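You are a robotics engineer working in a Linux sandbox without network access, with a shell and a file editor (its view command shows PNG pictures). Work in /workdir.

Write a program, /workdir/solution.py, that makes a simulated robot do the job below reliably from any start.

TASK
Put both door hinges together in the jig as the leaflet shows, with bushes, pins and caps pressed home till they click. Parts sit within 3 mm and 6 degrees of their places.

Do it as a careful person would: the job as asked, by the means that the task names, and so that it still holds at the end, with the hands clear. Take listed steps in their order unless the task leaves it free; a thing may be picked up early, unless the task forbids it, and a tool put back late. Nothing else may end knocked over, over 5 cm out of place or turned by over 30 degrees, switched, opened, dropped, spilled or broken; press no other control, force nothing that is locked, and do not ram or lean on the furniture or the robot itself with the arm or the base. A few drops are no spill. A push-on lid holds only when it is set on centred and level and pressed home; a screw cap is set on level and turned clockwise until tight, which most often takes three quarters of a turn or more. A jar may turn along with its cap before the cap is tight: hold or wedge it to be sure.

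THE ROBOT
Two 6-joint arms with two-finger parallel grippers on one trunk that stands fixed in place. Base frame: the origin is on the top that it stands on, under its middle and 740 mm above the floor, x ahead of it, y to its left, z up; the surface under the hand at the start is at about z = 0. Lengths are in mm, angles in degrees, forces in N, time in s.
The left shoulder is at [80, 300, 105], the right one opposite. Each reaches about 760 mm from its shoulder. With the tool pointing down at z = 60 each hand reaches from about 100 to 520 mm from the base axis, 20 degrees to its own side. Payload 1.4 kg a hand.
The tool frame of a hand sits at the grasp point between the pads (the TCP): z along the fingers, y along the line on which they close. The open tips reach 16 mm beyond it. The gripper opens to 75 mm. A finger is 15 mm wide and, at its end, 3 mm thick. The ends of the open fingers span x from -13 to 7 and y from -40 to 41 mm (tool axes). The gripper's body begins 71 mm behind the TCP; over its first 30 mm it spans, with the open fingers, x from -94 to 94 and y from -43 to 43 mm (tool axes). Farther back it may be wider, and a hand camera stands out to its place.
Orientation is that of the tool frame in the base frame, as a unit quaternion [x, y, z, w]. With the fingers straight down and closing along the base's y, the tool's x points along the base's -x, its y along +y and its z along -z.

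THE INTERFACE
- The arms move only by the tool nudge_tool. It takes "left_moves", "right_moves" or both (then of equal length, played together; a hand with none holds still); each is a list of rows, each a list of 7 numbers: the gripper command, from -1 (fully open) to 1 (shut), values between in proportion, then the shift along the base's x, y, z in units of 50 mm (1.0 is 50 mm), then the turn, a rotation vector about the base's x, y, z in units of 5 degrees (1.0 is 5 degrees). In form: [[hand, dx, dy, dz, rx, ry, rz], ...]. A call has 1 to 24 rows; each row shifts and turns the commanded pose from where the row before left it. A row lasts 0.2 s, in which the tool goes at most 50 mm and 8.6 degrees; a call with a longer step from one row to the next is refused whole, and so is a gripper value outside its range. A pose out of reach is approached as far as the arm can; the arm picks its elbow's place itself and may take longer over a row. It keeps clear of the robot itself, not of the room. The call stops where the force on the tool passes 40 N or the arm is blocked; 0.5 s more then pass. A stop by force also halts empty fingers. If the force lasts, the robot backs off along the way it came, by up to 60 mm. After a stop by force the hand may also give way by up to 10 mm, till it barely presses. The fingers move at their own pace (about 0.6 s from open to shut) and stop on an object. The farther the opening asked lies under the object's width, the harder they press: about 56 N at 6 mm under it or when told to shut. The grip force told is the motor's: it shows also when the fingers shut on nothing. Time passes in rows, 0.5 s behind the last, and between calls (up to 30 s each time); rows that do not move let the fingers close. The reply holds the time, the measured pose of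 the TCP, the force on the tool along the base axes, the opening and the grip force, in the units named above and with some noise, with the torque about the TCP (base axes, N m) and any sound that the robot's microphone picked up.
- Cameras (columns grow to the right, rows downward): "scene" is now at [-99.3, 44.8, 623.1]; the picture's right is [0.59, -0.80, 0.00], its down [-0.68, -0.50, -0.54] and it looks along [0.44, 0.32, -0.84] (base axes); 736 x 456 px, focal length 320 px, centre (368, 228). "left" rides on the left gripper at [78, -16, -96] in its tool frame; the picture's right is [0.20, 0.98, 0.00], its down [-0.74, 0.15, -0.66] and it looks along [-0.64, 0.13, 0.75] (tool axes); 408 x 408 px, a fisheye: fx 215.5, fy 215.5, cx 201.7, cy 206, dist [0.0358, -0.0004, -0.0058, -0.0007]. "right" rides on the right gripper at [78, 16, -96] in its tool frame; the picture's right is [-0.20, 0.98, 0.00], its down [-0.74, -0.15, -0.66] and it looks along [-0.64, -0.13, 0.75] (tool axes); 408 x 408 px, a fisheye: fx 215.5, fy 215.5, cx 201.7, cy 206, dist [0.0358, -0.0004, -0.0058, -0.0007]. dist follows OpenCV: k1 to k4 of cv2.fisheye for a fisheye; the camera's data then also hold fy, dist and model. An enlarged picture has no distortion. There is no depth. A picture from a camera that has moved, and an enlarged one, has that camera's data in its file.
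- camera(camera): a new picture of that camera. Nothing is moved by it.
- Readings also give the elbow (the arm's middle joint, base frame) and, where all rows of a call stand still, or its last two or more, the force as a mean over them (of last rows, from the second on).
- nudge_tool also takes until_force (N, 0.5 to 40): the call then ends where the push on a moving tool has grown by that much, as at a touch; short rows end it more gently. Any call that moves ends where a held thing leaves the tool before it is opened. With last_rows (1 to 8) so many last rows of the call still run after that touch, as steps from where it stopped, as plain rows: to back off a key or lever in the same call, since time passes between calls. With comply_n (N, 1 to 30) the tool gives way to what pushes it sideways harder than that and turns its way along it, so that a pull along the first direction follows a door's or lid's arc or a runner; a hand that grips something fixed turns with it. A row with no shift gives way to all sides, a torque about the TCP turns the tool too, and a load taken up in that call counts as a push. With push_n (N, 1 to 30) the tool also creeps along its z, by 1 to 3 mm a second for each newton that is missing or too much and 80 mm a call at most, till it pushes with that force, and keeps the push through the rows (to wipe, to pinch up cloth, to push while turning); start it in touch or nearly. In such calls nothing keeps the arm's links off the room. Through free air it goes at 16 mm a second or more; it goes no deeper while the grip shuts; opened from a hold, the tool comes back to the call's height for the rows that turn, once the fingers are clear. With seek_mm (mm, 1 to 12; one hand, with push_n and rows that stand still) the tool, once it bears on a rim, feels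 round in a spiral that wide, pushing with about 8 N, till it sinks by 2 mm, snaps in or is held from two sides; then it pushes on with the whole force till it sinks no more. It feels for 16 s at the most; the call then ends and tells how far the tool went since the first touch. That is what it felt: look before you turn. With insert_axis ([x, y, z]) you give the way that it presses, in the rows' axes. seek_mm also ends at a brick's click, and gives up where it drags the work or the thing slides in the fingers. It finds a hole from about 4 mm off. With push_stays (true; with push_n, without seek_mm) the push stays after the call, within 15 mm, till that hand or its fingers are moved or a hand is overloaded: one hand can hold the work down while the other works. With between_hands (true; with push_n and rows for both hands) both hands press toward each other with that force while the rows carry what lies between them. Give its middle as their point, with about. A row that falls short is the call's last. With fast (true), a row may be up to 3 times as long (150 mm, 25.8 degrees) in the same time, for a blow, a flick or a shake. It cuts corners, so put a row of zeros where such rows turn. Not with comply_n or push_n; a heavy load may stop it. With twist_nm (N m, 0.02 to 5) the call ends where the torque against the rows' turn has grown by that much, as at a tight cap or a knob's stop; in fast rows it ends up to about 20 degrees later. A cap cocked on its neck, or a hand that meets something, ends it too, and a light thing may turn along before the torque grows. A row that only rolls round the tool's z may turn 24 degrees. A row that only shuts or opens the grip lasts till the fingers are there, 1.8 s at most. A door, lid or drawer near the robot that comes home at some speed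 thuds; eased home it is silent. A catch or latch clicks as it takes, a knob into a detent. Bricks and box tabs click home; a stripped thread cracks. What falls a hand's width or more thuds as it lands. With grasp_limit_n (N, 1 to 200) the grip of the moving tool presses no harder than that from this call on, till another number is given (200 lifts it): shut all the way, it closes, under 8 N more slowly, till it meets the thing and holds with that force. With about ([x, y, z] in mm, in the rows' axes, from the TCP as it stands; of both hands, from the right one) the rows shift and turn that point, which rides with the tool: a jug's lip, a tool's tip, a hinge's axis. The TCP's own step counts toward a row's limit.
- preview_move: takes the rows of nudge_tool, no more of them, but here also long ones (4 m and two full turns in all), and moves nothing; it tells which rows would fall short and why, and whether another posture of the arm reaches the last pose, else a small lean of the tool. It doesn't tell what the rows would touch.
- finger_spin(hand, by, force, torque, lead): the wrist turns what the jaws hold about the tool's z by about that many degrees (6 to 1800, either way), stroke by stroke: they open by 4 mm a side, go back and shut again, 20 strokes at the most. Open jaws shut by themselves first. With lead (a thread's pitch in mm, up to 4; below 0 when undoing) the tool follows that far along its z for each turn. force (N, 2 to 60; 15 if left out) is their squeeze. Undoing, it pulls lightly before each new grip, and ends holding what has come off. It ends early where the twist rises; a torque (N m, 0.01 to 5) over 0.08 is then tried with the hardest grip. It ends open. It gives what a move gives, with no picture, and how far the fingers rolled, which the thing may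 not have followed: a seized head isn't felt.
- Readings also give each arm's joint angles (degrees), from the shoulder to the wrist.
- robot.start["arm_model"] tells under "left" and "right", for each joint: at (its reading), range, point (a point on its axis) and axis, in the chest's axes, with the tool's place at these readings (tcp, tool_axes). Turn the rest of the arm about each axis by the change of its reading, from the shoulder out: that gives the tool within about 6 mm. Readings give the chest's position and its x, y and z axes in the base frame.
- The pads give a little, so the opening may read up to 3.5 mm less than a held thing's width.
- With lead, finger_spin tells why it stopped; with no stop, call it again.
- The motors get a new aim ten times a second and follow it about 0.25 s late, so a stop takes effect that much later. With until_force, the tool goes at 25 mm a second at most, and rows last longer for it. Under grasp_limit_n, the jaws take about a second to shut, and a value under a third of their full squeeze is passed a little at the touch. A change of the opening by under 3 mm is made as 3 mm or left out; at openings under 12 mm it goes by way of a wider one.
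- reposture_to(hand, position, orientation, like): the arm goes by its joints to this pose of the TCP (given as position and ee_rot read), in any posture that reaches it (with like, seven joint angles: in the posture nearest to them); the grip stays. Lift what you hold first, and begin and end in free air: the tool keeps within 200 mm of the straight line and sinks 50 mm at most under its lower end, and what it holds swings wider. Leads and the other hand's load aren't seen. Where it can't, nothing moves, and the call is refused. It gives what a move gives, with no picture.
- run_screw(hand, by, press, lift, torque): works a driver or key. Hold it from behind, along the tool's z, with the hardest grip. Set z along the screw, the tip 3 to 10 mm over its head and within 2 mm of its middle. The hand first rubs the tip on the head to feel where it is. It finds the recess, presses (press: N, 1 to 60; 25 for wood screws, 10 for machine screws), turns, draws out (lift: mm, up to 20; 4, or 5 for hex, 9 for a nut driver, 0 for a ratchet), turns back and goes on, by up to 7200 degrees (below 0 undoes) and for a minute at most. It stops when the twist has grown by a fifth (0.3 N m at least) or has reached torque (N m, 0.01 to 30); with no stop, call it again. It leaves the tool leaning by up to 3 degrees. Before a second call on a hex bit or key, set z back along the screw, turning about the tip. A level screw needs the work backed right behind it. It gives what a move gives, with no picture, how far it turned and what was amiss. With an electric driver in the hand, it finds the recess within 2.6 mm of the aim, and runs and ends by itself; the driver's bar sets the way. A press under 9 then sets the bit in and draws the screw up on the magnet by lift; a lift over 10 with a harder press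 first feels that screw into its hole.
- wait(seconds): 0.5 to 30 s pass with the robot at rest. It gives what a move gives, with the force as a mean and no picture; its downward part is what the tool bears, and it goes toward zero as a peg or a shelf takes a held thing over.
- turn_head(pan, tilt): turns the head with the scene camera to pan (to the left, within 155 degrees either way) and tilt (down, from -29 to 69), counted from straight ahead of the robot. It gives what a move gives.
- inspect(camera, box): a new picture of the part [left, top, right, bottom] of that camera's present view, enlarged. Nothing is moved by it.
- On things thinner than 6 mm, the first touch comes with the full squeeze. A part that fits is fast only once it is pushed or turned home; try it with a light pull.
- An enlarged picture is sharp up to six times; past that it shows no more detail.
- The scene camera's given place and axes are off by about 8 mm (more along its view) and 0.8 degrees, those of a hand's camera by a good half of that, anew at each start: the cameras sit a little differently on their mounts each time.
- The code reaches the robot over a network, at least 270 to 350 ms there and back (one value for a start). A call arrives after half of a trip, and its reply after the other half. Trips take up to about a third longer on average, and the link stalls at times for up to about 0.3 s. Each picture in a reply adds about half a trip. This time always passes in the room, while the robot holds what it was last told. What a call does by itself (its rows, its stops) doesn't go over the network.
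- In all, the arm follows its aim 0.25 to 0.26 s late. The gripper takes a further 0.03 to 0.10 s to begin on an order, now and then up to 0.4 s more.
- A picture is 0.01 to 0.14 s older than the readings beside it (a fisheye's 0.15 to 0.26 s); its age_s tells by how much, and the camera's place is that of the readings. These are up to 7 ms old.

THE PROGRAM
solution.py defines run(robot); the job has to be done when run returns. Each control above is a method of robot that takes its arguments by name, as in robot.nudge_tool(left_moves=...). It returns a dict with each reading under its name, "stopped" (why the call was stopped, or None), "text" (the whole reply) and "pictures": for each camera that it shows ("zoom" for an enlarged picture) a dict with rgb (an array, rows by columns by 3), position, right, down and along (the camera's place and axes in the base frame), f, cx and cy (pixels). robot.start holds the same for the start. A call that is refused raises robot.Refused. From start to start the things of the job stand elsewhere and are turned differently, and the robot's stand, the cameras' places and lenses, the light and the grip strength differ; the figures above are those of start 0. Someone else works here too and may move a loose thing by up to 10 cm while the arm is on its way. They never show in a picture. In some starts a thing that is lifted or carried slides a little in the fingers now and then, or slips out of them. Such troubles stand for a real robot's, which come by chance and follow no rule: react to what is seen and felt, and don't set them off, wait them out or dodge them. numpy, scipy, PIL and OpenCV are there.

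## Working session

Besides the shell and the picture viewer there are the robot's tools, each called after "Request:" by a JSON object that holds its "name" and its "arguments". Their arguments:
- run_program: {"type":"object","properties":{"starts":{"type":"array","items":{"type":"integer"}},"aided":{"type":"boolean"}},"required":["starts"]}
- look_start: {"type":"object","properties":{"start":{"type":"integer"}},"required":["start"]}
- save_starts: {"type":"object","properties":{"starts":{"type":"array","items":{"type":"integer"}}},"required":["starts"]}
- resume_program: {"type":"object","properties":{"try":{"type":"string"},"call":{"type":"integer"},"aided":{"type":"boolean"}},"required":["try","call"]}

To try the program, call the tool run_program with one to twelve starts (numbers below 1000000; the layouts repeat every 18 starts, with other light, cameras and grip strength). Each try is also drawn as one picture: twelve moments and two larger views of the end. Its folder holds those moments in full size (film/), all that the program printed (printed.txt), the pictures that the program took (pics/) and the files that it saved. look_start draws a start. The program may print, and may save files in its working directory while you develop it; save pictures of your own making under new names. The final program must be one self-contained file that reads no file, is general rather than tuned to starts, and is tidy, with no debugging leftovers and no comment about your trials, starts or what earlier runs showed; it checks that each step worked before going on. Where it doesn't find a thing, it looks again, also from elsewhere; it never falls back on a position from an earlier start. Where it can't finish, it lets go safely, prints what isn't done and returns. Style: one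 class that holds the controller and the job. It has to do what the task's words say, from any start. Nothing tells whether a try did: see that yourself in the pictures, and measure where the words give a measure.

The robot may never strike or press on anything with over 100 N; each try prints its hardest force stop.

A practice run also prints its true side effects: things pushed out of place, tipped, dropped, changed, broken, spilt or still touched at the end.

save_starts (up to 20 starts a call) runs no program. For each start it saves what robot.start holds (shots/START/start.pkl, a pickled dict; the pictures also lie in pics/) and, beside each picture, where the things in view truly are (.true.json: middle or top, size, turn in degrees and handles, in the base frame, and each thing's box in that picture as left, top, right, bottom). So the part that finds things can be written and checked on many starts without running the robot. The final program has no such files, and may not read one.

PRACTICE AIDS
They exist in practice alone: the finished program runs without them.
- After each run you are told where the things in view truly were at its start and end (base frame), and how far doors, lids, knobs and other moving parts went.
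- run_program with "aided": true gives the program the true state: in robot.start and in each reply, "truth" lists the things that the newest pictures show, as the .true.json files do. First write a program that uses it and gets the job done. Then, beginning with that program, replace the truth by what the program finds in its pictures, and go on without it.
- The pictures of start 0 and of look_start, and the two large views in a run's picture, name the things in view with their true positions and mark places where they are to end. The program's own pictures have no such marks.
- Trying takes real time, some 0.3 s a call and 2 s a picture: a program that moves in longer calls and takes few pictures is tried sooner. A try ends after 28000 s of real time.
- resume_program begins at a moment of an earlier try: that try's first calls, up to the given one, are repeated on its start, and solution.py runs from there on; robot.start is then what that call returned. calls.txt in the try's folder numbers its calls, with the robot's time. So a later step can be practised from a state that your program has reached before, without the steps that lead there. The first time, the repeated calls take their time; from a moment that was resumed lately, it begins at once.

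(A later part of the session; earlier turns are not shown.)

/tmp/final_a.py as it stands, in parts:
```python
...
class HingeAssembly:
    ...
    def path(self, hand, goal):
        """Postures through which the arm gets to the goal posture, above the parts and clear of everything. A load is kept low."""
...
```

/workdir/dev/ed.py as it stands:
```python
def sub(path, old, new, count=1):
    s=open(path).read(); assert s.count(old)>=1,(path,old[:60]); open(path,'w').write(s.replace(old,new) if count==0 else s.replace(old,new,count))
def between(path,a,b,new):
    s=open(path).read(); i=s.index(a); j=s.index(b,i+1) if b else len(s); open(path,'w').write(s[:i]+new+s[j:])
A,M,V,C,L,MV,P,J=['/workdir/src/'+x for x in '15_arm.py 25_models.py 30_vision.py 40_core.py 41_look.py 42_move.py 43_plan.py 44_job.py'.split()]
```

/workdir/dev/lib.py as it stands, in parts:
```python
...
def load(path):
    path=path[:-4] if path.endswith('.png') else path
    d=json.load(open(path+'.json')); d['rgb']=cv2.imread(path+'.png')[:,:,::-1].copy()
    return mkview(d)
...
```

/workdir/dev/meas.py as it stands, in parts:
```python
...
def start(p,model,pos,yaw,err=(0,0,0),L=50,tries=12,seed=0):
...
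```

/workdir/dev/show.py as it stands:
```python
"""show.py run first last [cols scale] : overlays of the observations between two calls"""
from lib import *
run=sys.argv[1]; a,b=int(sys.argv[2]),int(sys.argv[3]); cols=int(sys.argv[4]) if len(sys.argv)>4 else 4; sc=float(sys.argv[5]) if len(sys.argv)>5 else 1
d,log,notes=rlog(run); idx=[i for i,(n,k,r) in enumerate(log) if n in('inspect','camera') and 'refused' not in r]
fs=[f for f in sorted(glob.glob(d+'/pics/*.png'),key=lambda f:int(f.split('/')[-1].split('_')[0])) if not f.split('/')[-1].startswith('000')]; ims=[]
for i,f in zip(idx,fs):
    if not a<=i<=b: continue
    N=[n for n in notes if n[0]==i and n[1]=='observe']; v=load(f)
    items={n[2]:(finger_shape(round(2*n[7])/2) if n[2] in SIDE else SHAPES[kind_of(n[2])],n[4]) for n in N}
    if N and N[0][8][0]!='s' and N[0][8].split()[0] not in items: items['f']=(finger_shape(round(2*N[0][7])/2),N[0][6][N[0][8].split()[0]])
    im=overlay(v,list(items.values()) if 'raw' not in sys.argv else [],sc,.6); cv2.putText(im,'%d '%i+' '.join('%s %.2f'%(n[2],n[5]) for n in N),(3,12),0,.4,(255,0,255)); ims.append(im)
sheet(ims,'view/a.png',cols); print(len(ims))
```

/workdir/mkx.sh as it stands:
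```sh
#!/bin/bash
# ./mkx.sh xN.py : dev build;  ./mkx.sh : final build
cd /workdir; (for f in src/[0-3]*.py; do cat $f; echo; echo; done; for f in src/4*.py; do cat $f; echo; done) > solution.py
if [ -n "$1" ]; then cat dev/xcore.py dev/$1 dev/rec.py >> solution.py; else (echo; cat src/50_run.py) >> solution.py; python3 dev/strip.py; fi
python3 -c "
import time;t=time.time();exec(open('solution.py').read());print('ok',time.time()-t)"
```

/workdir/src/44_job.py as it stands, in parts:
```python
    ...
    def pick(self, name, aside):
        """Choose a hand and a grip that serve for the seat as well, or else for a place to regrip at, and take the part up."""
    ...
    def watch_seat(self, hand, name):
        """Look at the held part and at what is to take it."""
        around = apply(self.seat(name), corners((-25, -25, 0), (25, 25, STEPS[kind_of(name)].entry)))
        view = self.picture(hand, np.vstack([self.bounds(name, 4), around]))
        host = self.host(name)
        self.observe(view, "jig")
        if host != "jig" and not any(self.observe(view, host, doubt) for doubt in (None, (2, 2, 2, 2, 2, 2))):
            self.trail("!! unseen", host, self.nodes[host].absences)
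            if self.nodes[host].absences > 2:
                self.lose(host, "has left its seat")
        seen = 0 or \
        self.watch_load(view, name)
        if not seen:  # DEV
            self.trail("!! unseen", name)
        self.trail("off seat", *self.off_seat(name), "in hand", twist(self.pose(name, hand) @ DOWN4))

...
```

```bash
cd /workdir && grep -E "body 0|#38[5-9]" runs/048_start86/log.txt | cut -c1-150 | head -40; cd dev; python3 show.py 048_start86 389 389 1 1
```

```text
   #7 see body 0    found 0.80 n 295 holes 0.76 surprise -1.0 [102.07  73.53   8.06]
#8 pick body 0 left 18.21907079472516 16.0 [-19.61 -19.61 -88.44]
#23 pick body 0 left 21.837148959503615 6.1 [  0.   0. 180.]
   #28 see body 0    found 0.73 n 207 holes 0.72 surprise 17.3 [-3.07  8.14  1.53  1.9   1.17 -0.59]
   #30 see body 0    found 0.71 n 260 holes 0.70 surprise  4.9 [-0.23  1.25  1.25  0.32 -0.02  0.07]
   #35 see body 0    found 0.76 n 152 holes 0.76 surprise  7.9 [-0.17 -0.36 -0.5   0.15  0.52 -0.61]
#35 deliver body 0
   #38 see body 0    found 0.72 n 151 holes 0.78 surprise  4.6 [0.08 0.27 0.01 0.32 0.11 0.09]
   #40 see body 0    found 0.72 n 150 holes 0.76 surprise  0.9 [ 0.1   0.14  0.07  0.01 -0.    0.07]
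   #43 see body 0    found 0.82 n 119 holes 0.79 surprise  6.0 [-0.24 -0.29 -0.62  0.08 -0.59  0.2 ]
   #47 see body 0    found 0.72 n 192 holes 0.61 surprise  3.3 [-0.54 -0.37 -0.56  0.23 -0.32 -0.32]
#47 rests body 0 True [-0.19 -0.19 -0.02] 0.42092949329429563
#47 DONE body 0 75.5
   #104 see body 0    found 0.77 n 139 holes 0.69 surprise 14.0 [ 0.92  0.03 -1.07 -0.    0.4   0.08]
   #106 see body 0    found 0.76 n 118 holes 0.63 surprise  4.7 [ 0.29 -0.1  -0.88 -0.05  0.19  0.08]
   #112 see body 0    found 0.80 n 104 holes 0.33 surprise  2.4 [ 0.09 -0.15 -0.73  0.07 -0.07 -0.04]
   #122 see body 0    found 0.80 n 101 holes 0.33 surprise  6.2 [ 0.19 -0.18 -1.02  0.03  0.08  0.26]
   #167 see body 0    found 0.73 n  65 holes 0.33 surprise 89.7 [ 0.83 -1.48 -7.55  0.08 -0.25  0.52]
   #167 see body 0    found 0.73 n  65 holes 0.33 surprise 89.7 [ 0.83 -1.48 -7.55  0.08 -0.25  0.52]
   #167 see body 0    found 0.91 n  55 holes 0.33 surprise 29.9 [ -0.75  -2.61 -10.87  -0.72   4.05   0.47]
   #169 see body 0    found 0.83 n  75 holes 0.33 surprise  6.9 [ 0.54 -0.41  0.69 -0.26 -0.27 -0.09]
   #173 see body 0    found 0.87 n  46 holes 0.33 surprise  8.5 [ 0.19 -0.14  0.11 -0.73 -0.46 -0.66]
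   #177 see body 0    found 0.85 n  90 holes 0.33 surprise 23.3 [-0.01  0.38 -0.07 -0.78 -0.22 -0.22]
   #385 see jig       found 0.57 n  47 holes 0.33 surprise  1.8 [-0.15  0.04 -0.07 -0.01 -0.05  0.2 ]
   #385 see fork 1    found 0.82 n 152 holes 0.46 surprise  1.3 [ 0.01  0.07 -0.27  0.04 -0.03  0.13]
   #385 see cap 1     found 0.70 n  63 holes 0.33 surprise  7.1 [-0.44  0.58  2.1  -0.47 -0.36 -0.01]
#385 rests cap 1 True [ 0.33 -0.27  0.02] 0.44621884626627983
#385 DONE cap 1 573.7
   #389 see jig       found 0.72 n 390 holes 0.33 surprise 10.2 [-0.92 -1.74  0.29 -0.69  0.21 -0.  ]
   #389 see body 0    found 0.68 n 104 holes 0.33 surprise 132.5 [ 1.16 -0.06  1.54  0.35  0.39 -0.68]
   #389 see body 0    found 0.72 n 104 holes 0.27 surprise  4.0 [ 1.26 -0.7   2.42 -0.53  0.23 -0.71]
#389 review body 0 True [ 1.47 -4.11 -7.32] 4.575224630479393
   #389 see fork 0    found 0.69 n 185 holes 0.52 surprise 83.5 [-0.77  0.59 -1.25  0.12 -1.09  0.11]
   #389 see fork 0    found 0.77 n 165 holes 0.50 surprise  1.7 [-1.66  1.09 -1.15  0.63 -0.27  0.61]
#389 review fork 0 True [ 0.58  0.09 -0.22] 0.4369976757161796
   #389 see roller 0  found 0.76 n  57 holes 0.33 surprise  8.1 [-0.58  2.33  2.33 -0.18  0.51  0.05]
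#389 review roller 0 True [-0.06 -0.02  0.08] 0.4139369997394862
   #389 see cap 0     found 0.82 n  48 holes 0.33 surprise  2.0 [ 0.79 -1.47 -1.01  0.03 -0.02  0.01]
#389 review cap 0 True [ 0.17 -0.36  0.12] 0.22450235260152046
Not done: body 0: it isn't seen in its place at the end
1
```

```bash
cd /workdir && sed -n '/^#16[0-9]\|   #16[0-9]\|#17[0-9]/p' runs/048_start86/log.txt | cut -c1-150 | head -40; cd dev; python3 show.py 048_start86 165 173 2 0.8
```

```text
#160 settle [ 0.51 -0.39  0.5 ]
#161 gripped 29.7 [ 0.49  0.44  0.67  0.06 -0.19  0.07]
   #164 see fork 0    found 0.77 n 277 holes 0.58 surprise  2.7 [ 0.64 -0.41 -0.63  0.09 -0.25 -0.08]
#164 deliver fork 0
   #167 see jig       found 0.81 n 448 holes 0.33 surprise  4.0 [-1.87 -1.2  -0.3  -0.25  0.27 -0.22]
   #167 see body 0    found 0.73 n  65 holes 0.33 surprise 89.7 [ 0.83 -1.48 -7.55  0.08 -0.25  0.52]
   #167 see body 0    found 0.73 n  65 holes 0.33 surprise 89.7 [ 0.83 -1.48 -7.55  0.08 -0.25  0.52]
   #167 see body 0    found 0.91 n  55 holes 0.33 surprise 29.9 [ -0.75  -2.61 -10.87  -0.72   4.05   0.47]
   #167 see fork 0    found 0.77 n 277 holes 0.63 surprise  1.3 [ 0.18 -0.46 -0.65  0.05  0.04 -0.03]
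#167 off seat [  1.59 -30.43  50.52] 0.48243530197526696 in hand [ 26.06   0.58  45.44  -4.28   3.89 -89.81]
#168 settle [0.29 0.52 0.2 ]
   #169 see jig       found 0.79 n 324 holes 0.33 surprise  0.9 [ 0.47  0.19 -0.05 -0.03 -0.04 -0.04]
   #169 see body 0    found 0.83 n  75 holes 0.33 surprise  6.9 [ 0.54 -0.41  0.69 -0.26 -0.27 -0.09]
   #169 see fork 0    found 0.71 n 265 holes 0.59 surprise  0.4 [ 0.1  -0.28 -0.38 -0.03  0.01 -0.01]
#169 off seat [  0.09 -32.54   9.28] 0.12451690124194276 in hand [ 26.     0.61  45.56  -4.27   3.88 -89.81]
#170 feed 1.2 lag -0.1 [ 0.04  0.   -0.09] [0.1, -1.0, 2.9]
#171 feed 1.2 lag -1.0 [-0.99  0.07  0.02] [1.9, 0.6, -1.7]
#172 feed 1.2 lag -0.6 [-0.63 -0.02  0.49] [3.9, 0.5, -2.0]
   #173 see jig       found 0.76 n 197 holes 0.33 surprise  2.8 [-0.79  0.   -0.    0.11  0.04  0.01]
   #173 see body 0    found 0.87 n  46 holes 0.33 surprise  8.5 [ 0.19 -0.14  0.11 -0.73 -0.46 -0.66]
   #173 see fork 0    found 0.72 n 216 holes 0.54 surprise  0.5 [ 0.06 -0.1  -0.12  0.02  0.06 -0.05]
#173 off seat [0.44 0.18 0.24] 0.4925558904286945 in hand [ 25.98   0.62  45.57  -4.26   3.91 -89.78]
   #177 see jig       found 0.79 n 405 holes 0.33 surprise  3.4 [-0.29 -0.15 -0.45 -0.16  0.11  0.11]
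   #177 see body 0    found 0.85 n  90 holes 0.33 surprise 23.3 [-0.01  0.38 -0.07 -0.78 -0.22 -0.22]
   #177 see fork 0    found 0.70 n 305 holes 0.57 surprise  3.5 [ 0.49 -0.49 -0.73  0.01  0.47  0.16]
#177 rests fork 0 True [ 0.53 -0.29 -0.42] 0.6102755968735614
#177 DONE fork 0 275.3
#177 pick fork 1 left 7.703975737167866 30.0 [ -3.93  -3.93 -89.94]
3
```

View /workdir/view/a.png

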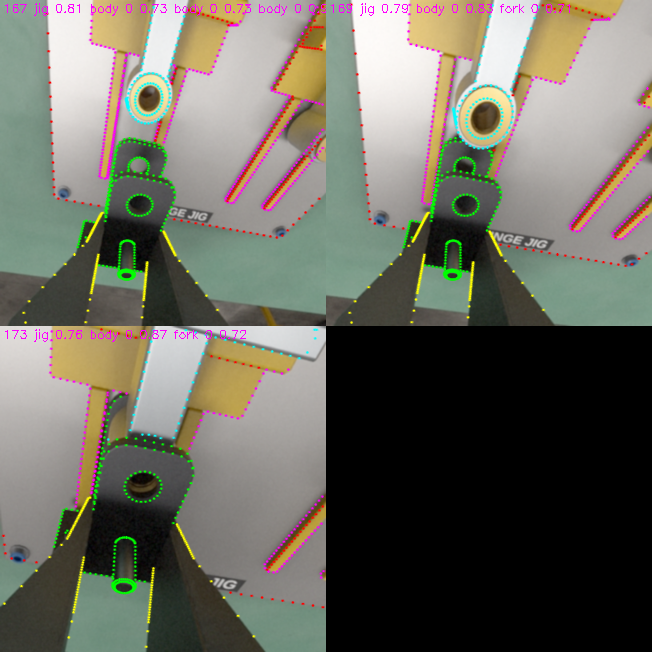

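```bash
cd /workdir && python3 - <<'E'
exec(open('dev/ed.py').read())
sub(J,"for doubt in (None, (2, 2, 2, 2, 2, 2))):","for doubt in (None, (2, 2, 0.5, 2, 2, 2))):")
E
grep -E "DROPPED|!!|DONE|FAILED|pick|deliver|seek|back away" runs/048_start100/log.txt | cut -c1-130 | sed -n 8,50p
```

```text
#80 pick bush 0 right 6.225387988493202 22 [ 0. -5.  0.]
#94 deliver bush 0
#97 !! unseen bush 0
#125 DONE bush 0 182.7
#125 pick bush 1 right 6.513016619348303 22 [ -0.65  -4.97 -14.99]
#135 deliver bush 1
#160 DONE bush 1 231.4
#160 pick fork 1 right 53.82638497723816 30.0 [ 15.69 -15.69  89.  ]
#163 !! fork 1 the right arm would meet the robot
#164 pick fork 1 left 55.76127517523757 8.0 [-10.47 -39.07 -28.76]
#181 pick fork 1 left 46.6076124237678 8.0 [-10.47 -39.07 -28.76]
#186 !! fork 1 the fork 1 isn't where it was
#189 seek fork 1
#190 pick fork 1 right 51.06796772376286 30.0 [-15.69  15.69  89.  ]
#206 deliver fork 1
#206 !! fork 1 the right arm finds no path
#208 deliver fork 1
#208 !! fork 1 the right arm finds no path
#210 deliver fork 1
#210 !! fork 1 the right arm finds no path
#212 deliver fork 1
#212 !! fork 1 the right arm finds no path
#214 deliver fork 1
#223 pick fork 1 right 25.724903804451486 30.0 [-11.77  11.77  89.44]
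#233 deliver fork 1
#235 !! fork 1 the fork 1 slipped out
#238 seek fork 1
#243 pick fork 1 right 70.37198008639994 30.0 [-46.72 -46.72 -80.93]
#253 deliver fork 1
#260 pick fork 1 right 35.25643678615488 8.0 [ 0.  0. 30.]
#270 deliver fork 1
#284 pick body 0 right 26.301081227976546 6.1 [  0.   0. 180.]
#294 deliver body 0
#303 pick body 0 right 9.884199358791845 6.1 [  0.   0. 180.]
#318 deliver body 0
#336 pick body 1 right 9.086738801553928 6.1 [0. 0. 0.]
#347 deliver body 1
#360 DONE fork 0 631.1
#360 pick fork 1 right 41.10378936801136 8.0 [  0.   0. 120.]
#372 !! fork 1 the fork 1 slipped out
#375 seek fork 1
#376 pick fork 1 right 57.16264241470271 30.0 [ 23.51 -23.51  87.75]
#377 !! fork 1 the right arm would meet the robot
```

View /workdir/runs/048_start100/film.png

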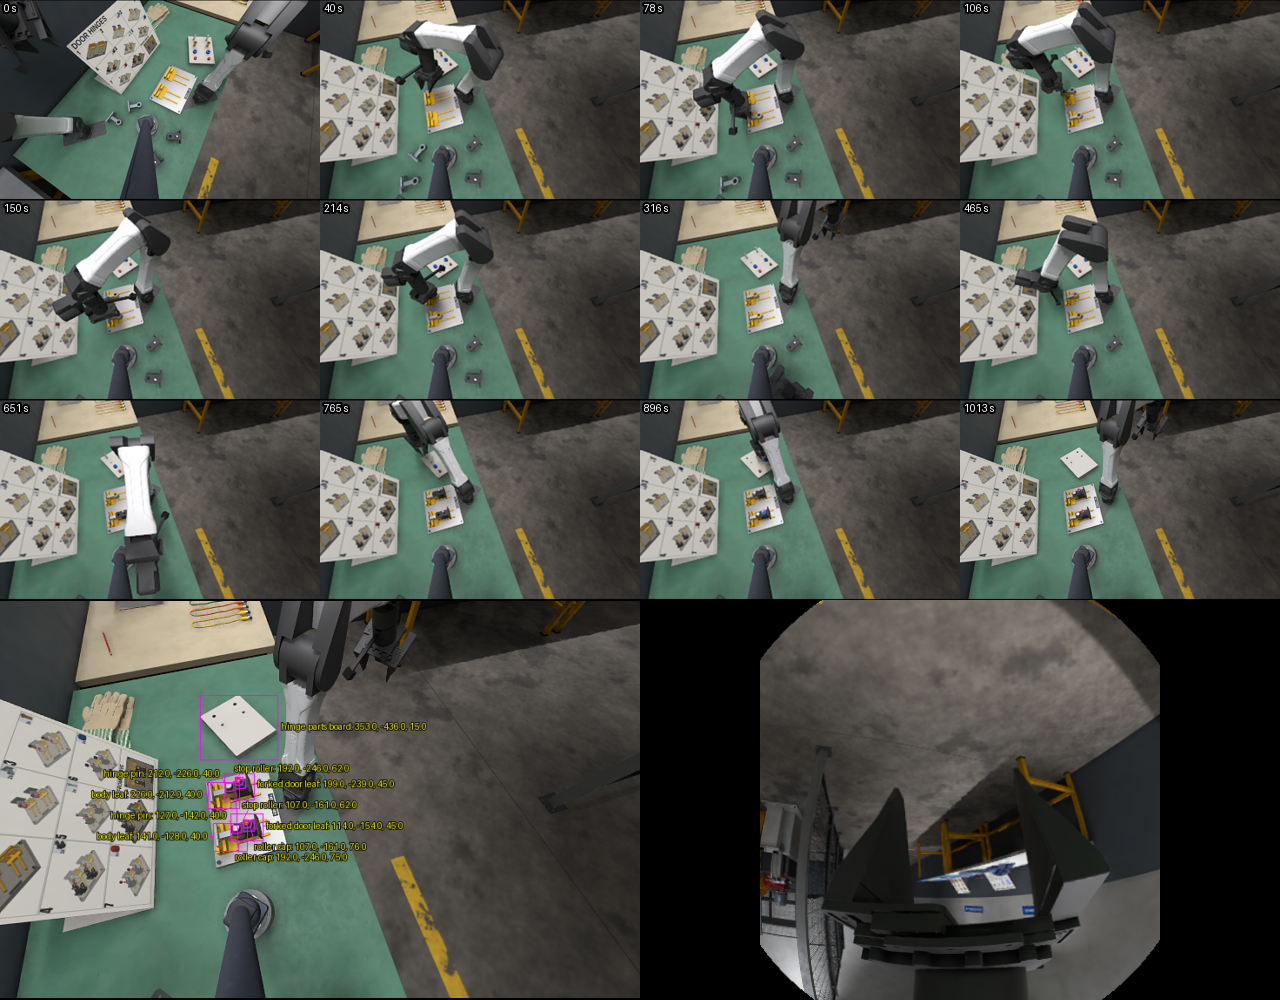

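```bash
cd /workdir/dev && cat > t29.py <<'E'
"""slips: grip, what the call did, forces"""
from lib import *
import re,os
for d in sorted(sum((glob.glob('/workdir/runs/%s_start*'%p) for p in sys.argv[1:]),[])):
    txt=open(d+'/log.txt').read(); log=pickle.load(open(d+'/log.pkl','rb'))[0]
    for m in re.finditer(r'#(\d+) !! (\w+ \d) the .* slipped out',txt):
        i=int(m[1]); pick=re.findall(r'#(\d+) pick \w+ \d (\w+) [\d.]+ ([\d.]+) (\[.*\])',txt[:m.start()])[-1]; g=re.findall(r'#(\d+) gripped',txt[:m.start()])[-1]
        n,k,r=log[i]; h=pick[1]; rows=np.array(k[h+'_moves']); prev=next(x[2] for x in log[i-1::-1] if h+'_position' in x[2])
        print(os.path.basename(d),m[2],'#%d'%i,'gripped #'+g,pick[2:],'rows',len(rows),'from',prev[h+'_position'],'to',r[h+'_position'],'w',prev[h+'_gripper_width'],r[h+'_gripper_width'],'gf',prev[h+'_grip_force'],r.get('heard'),r['stopped'])
E
python3 t29.py 040 041 048 | cut -c1-240
```

```text
041_start85 fork 0 #167 gripped #162 ('30.0', '[ -3.93  -3.93 -89.94]') rows 10 from [224.1, -569.9, 122.8] to [281.9, -366.2, 134.0] w 29.8 0.0 gf 59.0 None stopped in row 8 (right hand): the held thing left the tool; the commanded pose is
048_start100 fork 1 #235 gripped #230 ('30.0', '[-11.77  11.77  89.44]') rows 19 from [375.9, -185.7, 126.5] to [356.4, -195.1, 145.8] w 29.6 0.0 gf 55.6 None stopped in row 4 (right hand): the held thing left the tool; the commanded pose i
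048_start100 fork 1 #372 gripped #370 ('8.0', '[  0.   0. 120.]') rows 6 from [-114.7, -99.3, 89.7] to [-114.2, -100.1, 127.6] w 7.4 0.0 gf 56.0 None stopped in row 5 (right hand): the held thing left the tool; the commanded pose is now the
048_start89 body 1 #74 gripped #69 ('16.0', '[ 15.69 -15.69  89.  ]') rows 15 from [106.7, -41.7, 113.4] to [214.7, -94.9, 119.1] w 15.6 0.0 gf 58.1 None stopped in row 5 (right hand): the held thing left the tool; the commanded pose is now
048_start92 body 0 #42 gripped #37 ('6.1', '[  0.   0. 180.]') rows 10 from [137.6, -62.7, 122.0] to [181.2, 175.9, 137.8] w 6.8 0.0 gf 49.9 None stopped in row 8 (left hand): the held thing left the tool; the commanded pose is now the meas
048_start94 body 1 #62 gripped #60 ('6.1', '[ 38.96  -0.   175.73]') rows 6 from [321.3, 112.6, 67.9] to [325.9, 119.5, 113.3] w 6.7 0.0 gf 57.7 None stopped in row 5 (right hand): the held thing left the tool; the commanded pose is now the
048_start94 fork 1 #224 gripped #218 ('30.0', '[ 15.69 -15.69  89.  ]') rows 3 from [341.6, -220.3, 86.7] to [346.5, -217.8, 60.2] w 29.5 7.2 gf 58.4 None stopped in row 3 (right hand): the held thing left the tool; the commanded pose is no
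```

```bash
cd /workdir && cat src/30_vision.py; sed -n 116,126p src/41_look.py; ./mkx.sh; awk 'length>132' solution.py | wc -l; awk 'length>120' solution.py | wc -l
```

```text
# -------------------------------------------------------------------- vision
FAR, CELL = 1e5, 5.0
GRID = np.stack(np.meshgrid(np.arange(-450, 800, CELL), np.arange(-950, 950, CELL), 0, indexing="ij"), -1)[:, :, 0]
GLOBE = unit(np.random.default_rng(0).normal(size=(80, 3)))


def ramp(v, low, high):
    return np.clip((v - low) / (high - low), 0, 1)


def likeness(rgb, look):
    """How much each pixel looks like the material, from 0 to 1."""
    r, g, b = np.moveaxis(np.asarray(rgb, np.float32), -1, 0)
    top = np.maximum(np.maximum(r, g), b) + 6
    if look == "yellow":
        return ramp((np.minimum(r, 1.25 * g) - b) / top, 0.25, 0.5) * ramp((r - g) / top, -0.25, -0.1)
    if look == "brass":  # olive where it mirrors the bench
        return ramp((np.minimum(r, 1.25 * g) - b) / top, 0.04, 0.2) * ramp((r - g) / top, -0.4, -0.25)
    if look == "blue":
        return ramp((b - r) / top, 0.2, 0.4) * ramp((b - g) / top, 0.05, 0.15)
    if look == "red":
        return ramp((r - np.maximum(g, b)) / top, 0.2, 0.4)
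    if look == "bench":
        return ramp((g - r) / top, 0.1, 0.22) * ramp((g - b) / top, -0.02, 0.04)
    if look == "paper":
        return ramp(r, 70, 100) * ramp((r - g) / top, -0.15, -0.05)
    if look == "dark":
        return (1 - ramp(top, 130, 190)) * (1 - ramp(top - np.minimum(np.minimum(r, g), b), 24, 40))
    return np.ones_like(r)


COLOURED = ("yellow", "brass", "blue", "red", "paper")


def white_balance(rgb):
    """Gains that give the green bench the same tint in every camera."""
    r, g, b = np.float32(rgb).reshape(-1, 3).T
    bench = (g > 1.1 * r) & (g > 0.97 * b) & (g > 40)
    if bench.mean() < 0.02:
        return np.ones(3, np.float32)
    return np.float32([0.68 / np.median(r[bench] / g[bench]), 1, 0.87 / np.median(b[bench] / g[bench])])


def view_of(rgb, f, centre, depth):
    """A picture ready for measuring. depth tells how far away the robot is where it shows."""
    return SimpleNamespace(rgb=rgb, tone=16 * np.sqrt(rgb), f=f, centre=centre, depth=depth, maps={})


def whole_view(view):
    """The same lens with a far wider picture in which nothing is hidden."""
    return SimpleNamespace(rgb=np.broadcast_to(0, (9000, 9000, 3)), depth=np.broadcast_to(FAR, (9000, 9000)), f=view.f, centre=view.centre + 4000)


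def shrunk(view, scale):
    rgb, depth = (cv2.resize(image, None, fx=scale, fy=scale, interpolation=way)
                  for image, way in ((view.rgb, cv2.INTER_AREA), (view.depth, cv2.INTER_NEAREST)))
    return view_of(cv2.GaussianBlur(rgb, (0, 0), 0.5), view.f * scale, (view.centre + 0.5) * scale - 0.5, depth)


def project(view, P):
    return view.centre + view.f * P[..., :2] / np.maximum(P[..., 2:], 1.0)


def outline(view, model, pose, others=()):
    """The model's edge points that the camera sees, with the picture's normals there.

    pose is the model's frame in the camera's; others are (model, pose) pairs that may hide it."""
    eye = inv(pose)[:3, 3]
    ray = unit(eye - model.P)
    a, b = (ray * model.A).sum(1), (ray * model.B).sum(1)
    border = (a * b < 0) & ~model.inner
    uv = project(view, apply(pose, model.P))
    keep = (border | (model.sharp & (np.maximum(a, b) > 0.08))) & (apply(pose, model.P)[:, 2] > 20)
    keep &= (uv > 3).all(1) & (uv < np.array(view.rgb.shape[1::-1]) - 4).all(1)
    i = np.flatnonzero(keep)
    i = i[view.depth[uv[i, 1].astype(int), uv[i, 0].astype(int)] > apply(pose, model.P[i])[:, 2]]
    i = i[~crossed(model.solids, model.P[i], eye - model.P[i], -0.15)]
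    for other, at in others:
        to_other = inv(at) @ pose
        P = apply(to_other, model.P[i])
        i = i[~crossed(other.solids, P, inv(at)[:3, 3] - P, 0.8)]
    P, T, A, B, ray, border = model.P[i], model.T[i], model.A[i], model.B[i], ray[i], border[i]
    out = unit(np.cross(T, ray))
    out *= np.where((out * (A + B)).sum(1) < 0, -1, 1)[:, None]
    bulge = np.where(border[:, None], out, unit(A + B))
    P = P + model.radius[i, None] * (bulge - (A + B) / (1 + (A * B).sum(1))[:, None])
    uv = project(view, apply(pose, P))
    along = unit(project(view, apply(pose, P + 0.1 * T)) - uv)
    normal = along[:, ::-1] * [1, -1]
    normal *= np.sign(((project(view, apply(pose, P + 0.1 * out)) - uv) * normal).sum(1) + 1e-12)[:, None]
    look = model.look[i]
    alone = np.zeros(len(i), bool)
    for name in set(look) & set(COLOURED):
        k = np.flatnonzero((look == name) & ~model.hole[i])
        Q = model.P[i[k]] + 0.6 * out[k]
        alone[k] = ~crossed([s for s in model.solids if s.look == name], Q + 60 * ray[k], -260 * ray[k], 0)
    weight = np.where(alone, 1.0, np.where(border, 0.8, np.where(model.inner[i], 0.35, 0.55)))
    return SimpleNamespace(P=P, uv=uv, normal=normal, look=look, alone=alone, hole=model.hole[i], weight=weight)


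def silhouette(view, pieces, pose):
    """A mask of where the pieces show in the picture."""
    mask = np.zeros(view.depth.shape, np.uint8)
    for piece in pieces:
        P = apply(pose, np.vstack([piece.points, piece.edges[:, :3]]))
        if (P[:, 2] > 20).sum() > 2:
            cv2.fillConvexPoly(mask, cv2.convexHull(project(view, P[P[:, 2] > 20]).astype(np.int32)), 1)
    return mask


def edge_peaks(view, line, reach, count=3):
    """For each outline point, the strongest steps of colour along its normal: offsets in pixels and strengths."""
    steps = np.arange(-reach - 3, reach + 3.1, 0.5)
    at = line.uv[:, None] + steps[:, None] * line.normal[:, None]
    tone = 0
    for k in (-1.5, 0, 1.5):
        q = (at + k * line.normal[:, None, ::-1] * [1, -1]).astype(np.float32)
        tone = tone + cv2.remap(view.tone, q[..., 0], q[..., 1], cv2.INTER_LINEAR, borderMode=cv2.BORDER_REPLICATE) / 3
    slope = norm(tone[:, 2:] - tone[:, :-2])
    left, mid, right = slope[:, 3:-5], slope[:, 4:-4], slope[:, 5:-3]
    strength = np.where((mid >= left) & (mid > right), mid.clip(1.0) - 1.0, 0)
    strength = strength / (strength + 8)
    for name in set(line.look):
        k = (line.look == name) & ~line.hole
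        like = likeness((tone[k] / 16) ** 2, name)
        inside, outside = like[:, :-10], like[:, 10:]
        if name in COLOURED:
            inside = inside * np.where(line.alone[k, None], (inside - outside).clip(0) ** 0.5, outside)
        strength[k] *= 0.03 + 0.97 * inside
    offset = steps[5:-5] + 0.25 * (left - right) / np.minimum(left - 2 * mid + right, -1e-6) * (strength > 0)
    best = np.argsort(-strength, axis=1)[:, :count]
    return np.take_along_axis(offset, best, 1), np.take_along_axis(strength, best, 1)


def refine(view, model, pose, prior, sigma, others=(), reaches=(8, 4, 2)):
    """Pull the model onto the picture's edges. sigma says how far it may lie from the prior, in its own axes.

    Returns the pose, the shares of the outline and of the holes' rims that were found, and the information that the picture gave."""
    inverse = np.diag(1 / np.asarray(sigma, float) ** 2) if np.ndim(sigma) == 1 else np.linalg.inv(sigma)
    found, support, information = 0.0, 0.0, np.zeros((6, 6))
    for reach in reaches:
        line = outline(view, model, pose, others)
        if len(line.P) < 8:
            return SimpleNamespace(pose=pose, found=0.0, holes=0.0, support=0.0, information=np.zeros((6, 6)), count=0)
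        offset, strength = edge_peaks(view, line, reach)
        trust = line.weight * min(1.0, 60 / len(line.P)) ** 0.5
        for spread in np.linspace(0.7, 0.3, 4) * reach:
            C = apply(pose, line.P)
            miss = offset - ((project(view, C) - line.uv) * line.normal).sum(1)[:, None]
            vote = strength * np.exp(-0.5 * (miss / spread) ** 2)
            error = (vote * miss).sum(1) / (vote.sum(1) + 1e-9)
            w = trust * vote.max(1) / max(0.35, 0.3 * spread) ** 2
            g = np.c_[line.normal, -(line.normal * C[:, :2]).sum(1) / C[:, 2]] * (view.f / C[:, 2:]) @ pose[:3, :3]
            J = np.c_[g, np.radians(np.cross(line.P, g))]
            information = (J.T * w) @ J
            pull = inverse @ twist(inv(prior) @ pose)
            pose = pose @ screw(np.linalg.solve(information + inverse, J.T @ (w * error) - pull))
        hit = (np.minimum(strength / 0.3, 1) * np.exp(-0.5 * (miss / 0.8) ** 2)).max(1)
        found = (hit @ line.weight) / line.weight.sum()
        support = (hit * strength.max(1) ** 0.5) @ line.weight
    holes = (hit[line.hole].sum() + 2) / (line.hole.sum() + 6)
    return SimpleNamespace(pose=pose, found=found, holes=holes, support=support, information=information, count=len(line.P))


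def edge_maps(view, look):
    """Half-size maps of edge strength for eight directions."""
    if look not in view.maps:
        image = 120 * likeness(view.rgb, look)[..., None] if look in COLOURED else view.tone
        image = cv2.resize(image, None, fx=0.5, fy=0.5, interpolation=cv2.INTER_AREA)
        gx, gy = (np.atleast_3d(cv2.Sobel(image, -1, *d)) / 8 for d in ((1, 0), (0, 1)))
        size = [norm(gx * np.cos(a) + gy * np.sin(a)) for a in np.arange(8) * np.pi / 8]
        maps = [(size[k] - size[k - 4]) / (size[k] + 5) for k in range(8)]
        view.maps[look] = [cv2.GaussianBlur(np.maximum(m, 0.4 * m).astype(np.float32), (0, 0), 1.3) for m in maps]
    return view.maps[look]


def slide(view, model, pose, reach, others=()):
    """Shift the model across the picture, by up to reach mm, to where its outline fits best."""
    line = outline(view, model, pose, others)
    if len(line.P) < 8:
        return 0.0, pose
    depth = apply(pose, line.P)[:, 2].mean()
    n = int(np.clip(reach * view.f / depth / 2, 2, 110))
    use = np.flatnonzero(line.alone | ((line.weight > 0.4) & ~np.isin(line.look, COLOURED)))
    use = use[::len(use) // 200 + 1]
    looks = np.where(line.alone, line.look, "any")[use]
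    maps = {look: [np.pad(m, n + 2) for m in edge_maps(view, look)] for look in set(looks)}
    turn = np.round(np.arctan2(line.normal[:, 1], line.normal[:, 0]) * 8 / np.pi).astype(int) % 8
    total = np.zeros((2 * n + 1, 2 * n + 1), np.float32)
    for (u, v), k, look in zip(np.round(line.uv[use] / 2 - 0.25).astype(int) + 2, turn[use], looks):
        total += maps[look][k][v:v + 2 * n + 1, u:u + 2 * n + 1]
    grid = np.arange(-n, n + 1) / n
    total *= 1 - 0.15 * (grid[:, None] ** 2 + grid ** 2)
    v, u = np.unravel_index(total.argmax(), total.shape)
    return total[v, u] / (len(use) + 20), shifted(pose, np.array([u - n, v - n, 0]) * 2 * depth / view.f)


def locate(view, model, prior, spread, others, efforts):
    """Find the model near the prior: slide it from a number of guesses, then refine the best of them.

    While the fit is poor, the search is repeated with the next effort."""
    ray = inv(prior)[:3, 3] - model.middle
    across = np.eye(3) - np.outer(unit(ray), unit(ray))
    reach = 2.5 * np.sqrt(0.8 + np.diag(across @ spread[:3, :3] @ across).max())
    pixels, turn = reach * view.f / norm(ray), min(np.sqrt(np.diag(spread)[3:].max()), 20)
    rng, inverse = np.random.default_rng(0), np.linalg.inv(spread)

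    def merit(fit):
        d = twist(inv(prior) @ fit.pose)
        return fit.support * np.exp(-0.006 * d @ inverse @ d)

    fits = [refine(view, model, prior, prior, spread, others)]
    for effort in efforts:
        guesses, wider = [], effort ** 0.3
        for k in range(effort * int(np.clip(pixels / 5, 1, 10) + turn)):
            pose = prior @ screw((k > 0) * wider * rng.multivariate_normal(np.zeros(6), spread))
            was, now = apply(prior, model.middle), apply(pose, model.middle)
            guesses.append(slide(view, model, shifted(pose, was * now[2] / was[2] - now), wider * reach, others))
        guesses.sort(key=lambda guess: -guess[0])
        fits += [refine(view, model, pose, prior, spread, others) for _, pose in guesses[:effort + 2 * (pixels > 20) + int(turn / 2)]]
        best = refine(view, model, max(fits, key=merit).pose, prior, spread, others, reaches=(3, 2))
        if best.found > 0.68:
            break
    return best


def search(view, camera, model, poses, reach, others=(), lean=1.0):
    """The best fit of the model among poses in the base frame, each of which may be off by the reach and tilted by lean."""
    eye, distance = camera[:3, 3], norm(apply(poses[0], model.middle) - camera[:3, 3])
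    small = shrunk(view, min(1.0, 130 * distance / model.size / view.f))
    guesses = []
    for pose in poses:
        score, moved = slide(small, model, inv(camera) @ pose, reach, others)
        was, ray = apply(pose, model.middle), apply(camera @ moved, model.middle) - eye
        guesses.append((score, shifted(pose, eye + ray * (was[2] - eye[2]) / ray[2] - was)))
    guesses.sort(key=lambda guess: -guess[0])
    fits = []
    for _, pose in guesses[:5 + min(len(poses) // 30, 25)]:
        A = carry(inv(pose) @ frame(apply(pose, model.middle)))
        spread = A @ np.diag(np.array([reach, reach, 0.015 * distance + (lean - 1) / 2, lean, lean, 10]) ** 2) @ A.T
        prior = inv(camera) @ pose
        fit = refine(small, model, prior, prior, spread, others, (6, 4, 2))
        fits.append(refine(view, model, fit.pose, prior, spread, others, (5, 3, 2)))
    return max(fits, key=worth)


def worth(fit):
    return fit.support * fit.found * (1 + fit.holes)
    def top_at(self, spot, margin=0.0):
        """How high the surface is on which a thing would lie there."""
        tops = [top for name, top in (("jig", PLATE_TOP), ("board", BOARD_TOP)) if name in self.things()
                and (np.abs(apply(inv(self.pose(name)), spot)[:2]) < self.model(name).high[:2] + margin).all()]
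        return max(tops, default=0.0)

    def recognise(self, view, name, model, poses, reach, least, lean=1.0):
        """Search the picture for the thing near these poses, and take note of it where it is found.

        Straight edges are everywhere, so a bare leaf has to show its holes too, unless it has just been sighted there."""
        camera, others = self.pose(view.camera), self.screens(view, name)
ok 0.6363987922668457
32
110
```

```bash
cd /workdir && grep -n '.\{129,\}' src/*.py | grep -v "self.trail(" | sed 's/  */ /g' | cut -c1-200
```

```text
src/20_shapes.py:79: return SimpleNamespace(**{**vars(base), **joined, "solids": solids, "P": np.vstack([model.P + place for model, place in members])})
src/25_models.py:19: block((-29.1, 29.1), (45.9, 52), (0, 44.1), "steel"), rim((0, 0, 30), 8.2, Z, "steel"), rim((0, 0, 0), 7, -Z, "steel")]
src/25_models.py:36: sheet, prop = ([(x, y, z) for x in (-210, 210) for y, z in side] for side in (((-96, 0), (-95, 0), (38, 265)), ((-90, 0), (96, 0), (38, 255))))
src/25_models.py:65: "bush": shape([turned([(6.65, 0), (6.95, 0.3), (6.95, 26.2)], "brass"), turned([(10.92, 26.2), (10.92, 28.4)], "brass", 0.3),
src/25_models.py:111: "fork": [(0, -1, 0), (0.97, 0.26, 0), (-0.97, 0.26, 0), (0, -0.75, 0.66), (0.7, 0.19, 0.69), (-0.7, 0.19, 0.69), (0, 0.48, 0.88)],
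src/25_models.py:148:LINES = {"x": rot(Z * 90), "y": np.eye(3), "z": rot(Y * 90) @ rot(Z * 90), None: np.eye(3)} # turns that lay the tool's y on each
src/25_models.py:168: for pitch, shallow in product(range(-180, 180, 10) if steep else range(-35, 41, 5), (0, 3) if steep and kind in ROUND else (0,)):
src/25_models.py:174: rows.append((grip, width, dislike + 2 * shallow + min((pitch / 10) ** 2, 20), family if kind in ROUND else len(rows)))
src/25_models.py:184: return SimpleNamespace(host=host, seat=np.array(seat), hover=hover, entry=entry, stops=stops, give=give, proud=proud, rest=rest, tips=tips)
src/30_vision.py:51: return SimpleNamespace(rgb=np.broadcast_to(0, (9000, 9000, 3)), depth=np.broadcast_to(FAR, (9000, 9000)), f=view.f, centre=view.centre + 4000)
src/30_vision.py:138: Returns the pose, the shares of the outline and of the holes' rims that were found, and the information that the picture gave."""
src/30_vision.py:220: fits += [refine(view, model, pose, prior, spread, others) for _, pose in guesses[:effort + 2 * (pixels > 20) + int(turn / 2)]]
src/40_core.py:16: self.arms[hand] = SimpleNamespace(aim=tool, joints=joints, lag=np.zeros(6), bias=np.zeros(6), opening=75.0, load=None,
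src/40_core.py:17: width=0.0, aside=False, place=None, rest=joints, parked=True, known=False, barred=[], pathless=0, steady=FAR)
src/40_core.py:48: return sum(share * self.nodes[f"{hand} {kind}"].value for kind, share in error_shares(joints).items()) + wrist_sag(hand, joints)
src/40_core.py:93: self.learn(J, spread, np.linalg.solve(np.linalg.inv(spread) + information, information @ twist(inv(now) @ pose)), information)
src/41_look.py:19: picture = self.ask("inspect", camera=camera, box=[int(v) for v in np.r_[middle - half, middle + half]])["pictures"]["zoom"]
src/41_look.py:23: view = view_of(rgb, float(picture["f"]), np.array([picture["cx"], picture["cy"]]) - 0.5, np.full(rgb.shape[:2], FAR, np.float32))
src/41_look.py:58: least, efforts = (0.6, (1, 6)) if name in SIDE else (0.54, (1, 3)) if name == "jig" else (0.45 if kind in LOOKS else 0.5, (1,))
src/41_look.py:105: narrow, wide = (lambda image, share=share: cv2.GaussianBlur(image, (0, 0), share * model.size / CELL) for share in (0.18, 0.5))
src/41_look.py:146: self.loosen(name, np.diag([4, 4, 4, 9, 9, 9]) + np.outer(*[np.r_[0.04 * ray, 0, 0, 0]] * 2), fit.pose @ frame(model.middle))
src/41_look.py:166: fresh = [spot for spot in self.spots(view, name, near) if all(norm(spot - other) > 25 for other in tried.setdefault(kind, []))
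src/41_look.py:172: uneven = near is not None and (floor == PLATE_TOP or self.top_at(spot, model.size / 3) != self.top_at(spot, -model.size / 3))
src/41_look.py:202: fits = [refine(view, SHAPES[kind], board @ at, board @ at, (3, 3, 2, 1, 1, 1), [(SHAPES["board"], board)]) for at in places]
src/41_look.py:257: """A leaf that is lost over a seat has mostly dropped into it, with all that it carried. Tells whether it is seen there."""
src/42_move.py:40: arm.aim, arm.steady = min(poses[first + short - 1:first + 25], key=lambda aim: norm((aim - self.reading(hand))[:3, 3])), 0
src/42_move.py:65: loads = [(apply(self.pose(name, hand), centre), Z * weight) for name in self.riders(hand) for centre, weight in [WEIGHTS[kind_of(name)]]]
src/42_move.py:128: own, things, height = self.room(hand, backward(hand, goals), self.arms[hand].opening, self.true_joints(OTHER[hand])).T
src/43_plan.py:3: """For each true posture, in mm: the room to the robot itself, the room to the things, and the height of the lowest point.
src/43_plan.py:9: own -= np.max([less * np.exp(-(norm((postures - barred) * JOINT_WEIGHT) / wide) ** 2) for barred, less, wide in arm.barred] + [0 * own], axis=0)
src/43_plan.py:33: gap = (gap_to(model, apply(inv(at), P[k]), 75 if name == "leaflet" else 45) - radius).min(1) - 12 * (name == "leaflet")
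src/43_plan.py:43: """Postures through which the arm gets to the goal posture, above the parts and clear of everything. A load is kept low."""
src/43_plan.py:69: around = [end + self.chance.uniform(0.05, 0.7, (150, 1)) * (vias[np.argsort(np.abs(vias[:, 0] - end[0]))[:150]] - end) for end in (start, goal)]
src/43_plan.py:140: return [self.seat(name) @ frame(place) for place in ((0, y, z - step.give), (0, start, z - step.give), (0, start, step.hover))]
src/43_plan.py:143: """A free place on the bench, or by the gap above it, where the part can be let go to be taken anew, and the carry to it.
src/43_plan.py:159: lies = [rest for rest in rests(kind)[kind == "pin":] if tilt_of(rest) < tilt + 20 or kind == "pin" and tilt_of(rest) < 100]
src/43_plan.py:166: carry_to = self.best_carry(grips, costs_from, {hand: self.grip_costs(hand, name, grips, way, 10) for hand in costs_from})
src/44_job.py:15: """Clear the other arm away. A hand's first turn begins with looks at its fingers and at the jig, which show its errors."""
src/44_job.py:81: here = {hand: self.grip_costs(hand, name, grips, self.way_up(name, pose), 14) + self.snags(name, grips) for hand in SIDE}
src/44_job.py:82: plan = self.best_carry(grips, here, {hand: self.grip_costs(hand, name, grips, self.way_in(name), 7) for hand in SIDE})
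src/44_job.py:158: grips = SimpleNamespace(pose=turns @ self.pose(hand, name), width=self.arms[hand].width * count, dislike=0 * count, family=0 * count.astype(int))
src/44_job.py:177: self.assume(name, None, shifted(place, -Z * apply(place, self.model(name).dots)[:, 2].min()), (FAR, FAR, 0.3, 0.3, 0.3, FAR))
src/44_job.py:195: """Line the held part up over its seat, feed it in and let go. Each time it catches, the aim is spread a little wider."""
src/44_job.py:199: spread = rot(Z * 137 * node.tries) @ X * min(0.7 * np.sqrt(node.tries), 2) * (node.tries % 3 > 1) * (z >= step.stops[0][1])
src/44_job.py:225: if self.has_entered(name) and (kind_of(name) == "pin" or last != step.stops[0][:2] and self.off_seat(name)[0][1] > -4):
src/44_job.py:227: self.line(hand, shifted(self.pose(hand), self.seat(name)[:3, 1] * min(start - self.off_seat(name)[0][1], 0) * (start < 0)), 5)
src/44_job.py:255: self.declare(name, host, rest, (0.8, 0.8, 0.2 + 3 * snaps, 0.2 + 1.5 * snaps, 0.2 + 1.5 * snaps, 1.5 * (kind_of(name) not in ROUND)))
src/44_job.py:367: """Where an arm's foot bars the fork's slide, put the fork on at the other station and let the two bodies change places."""
```

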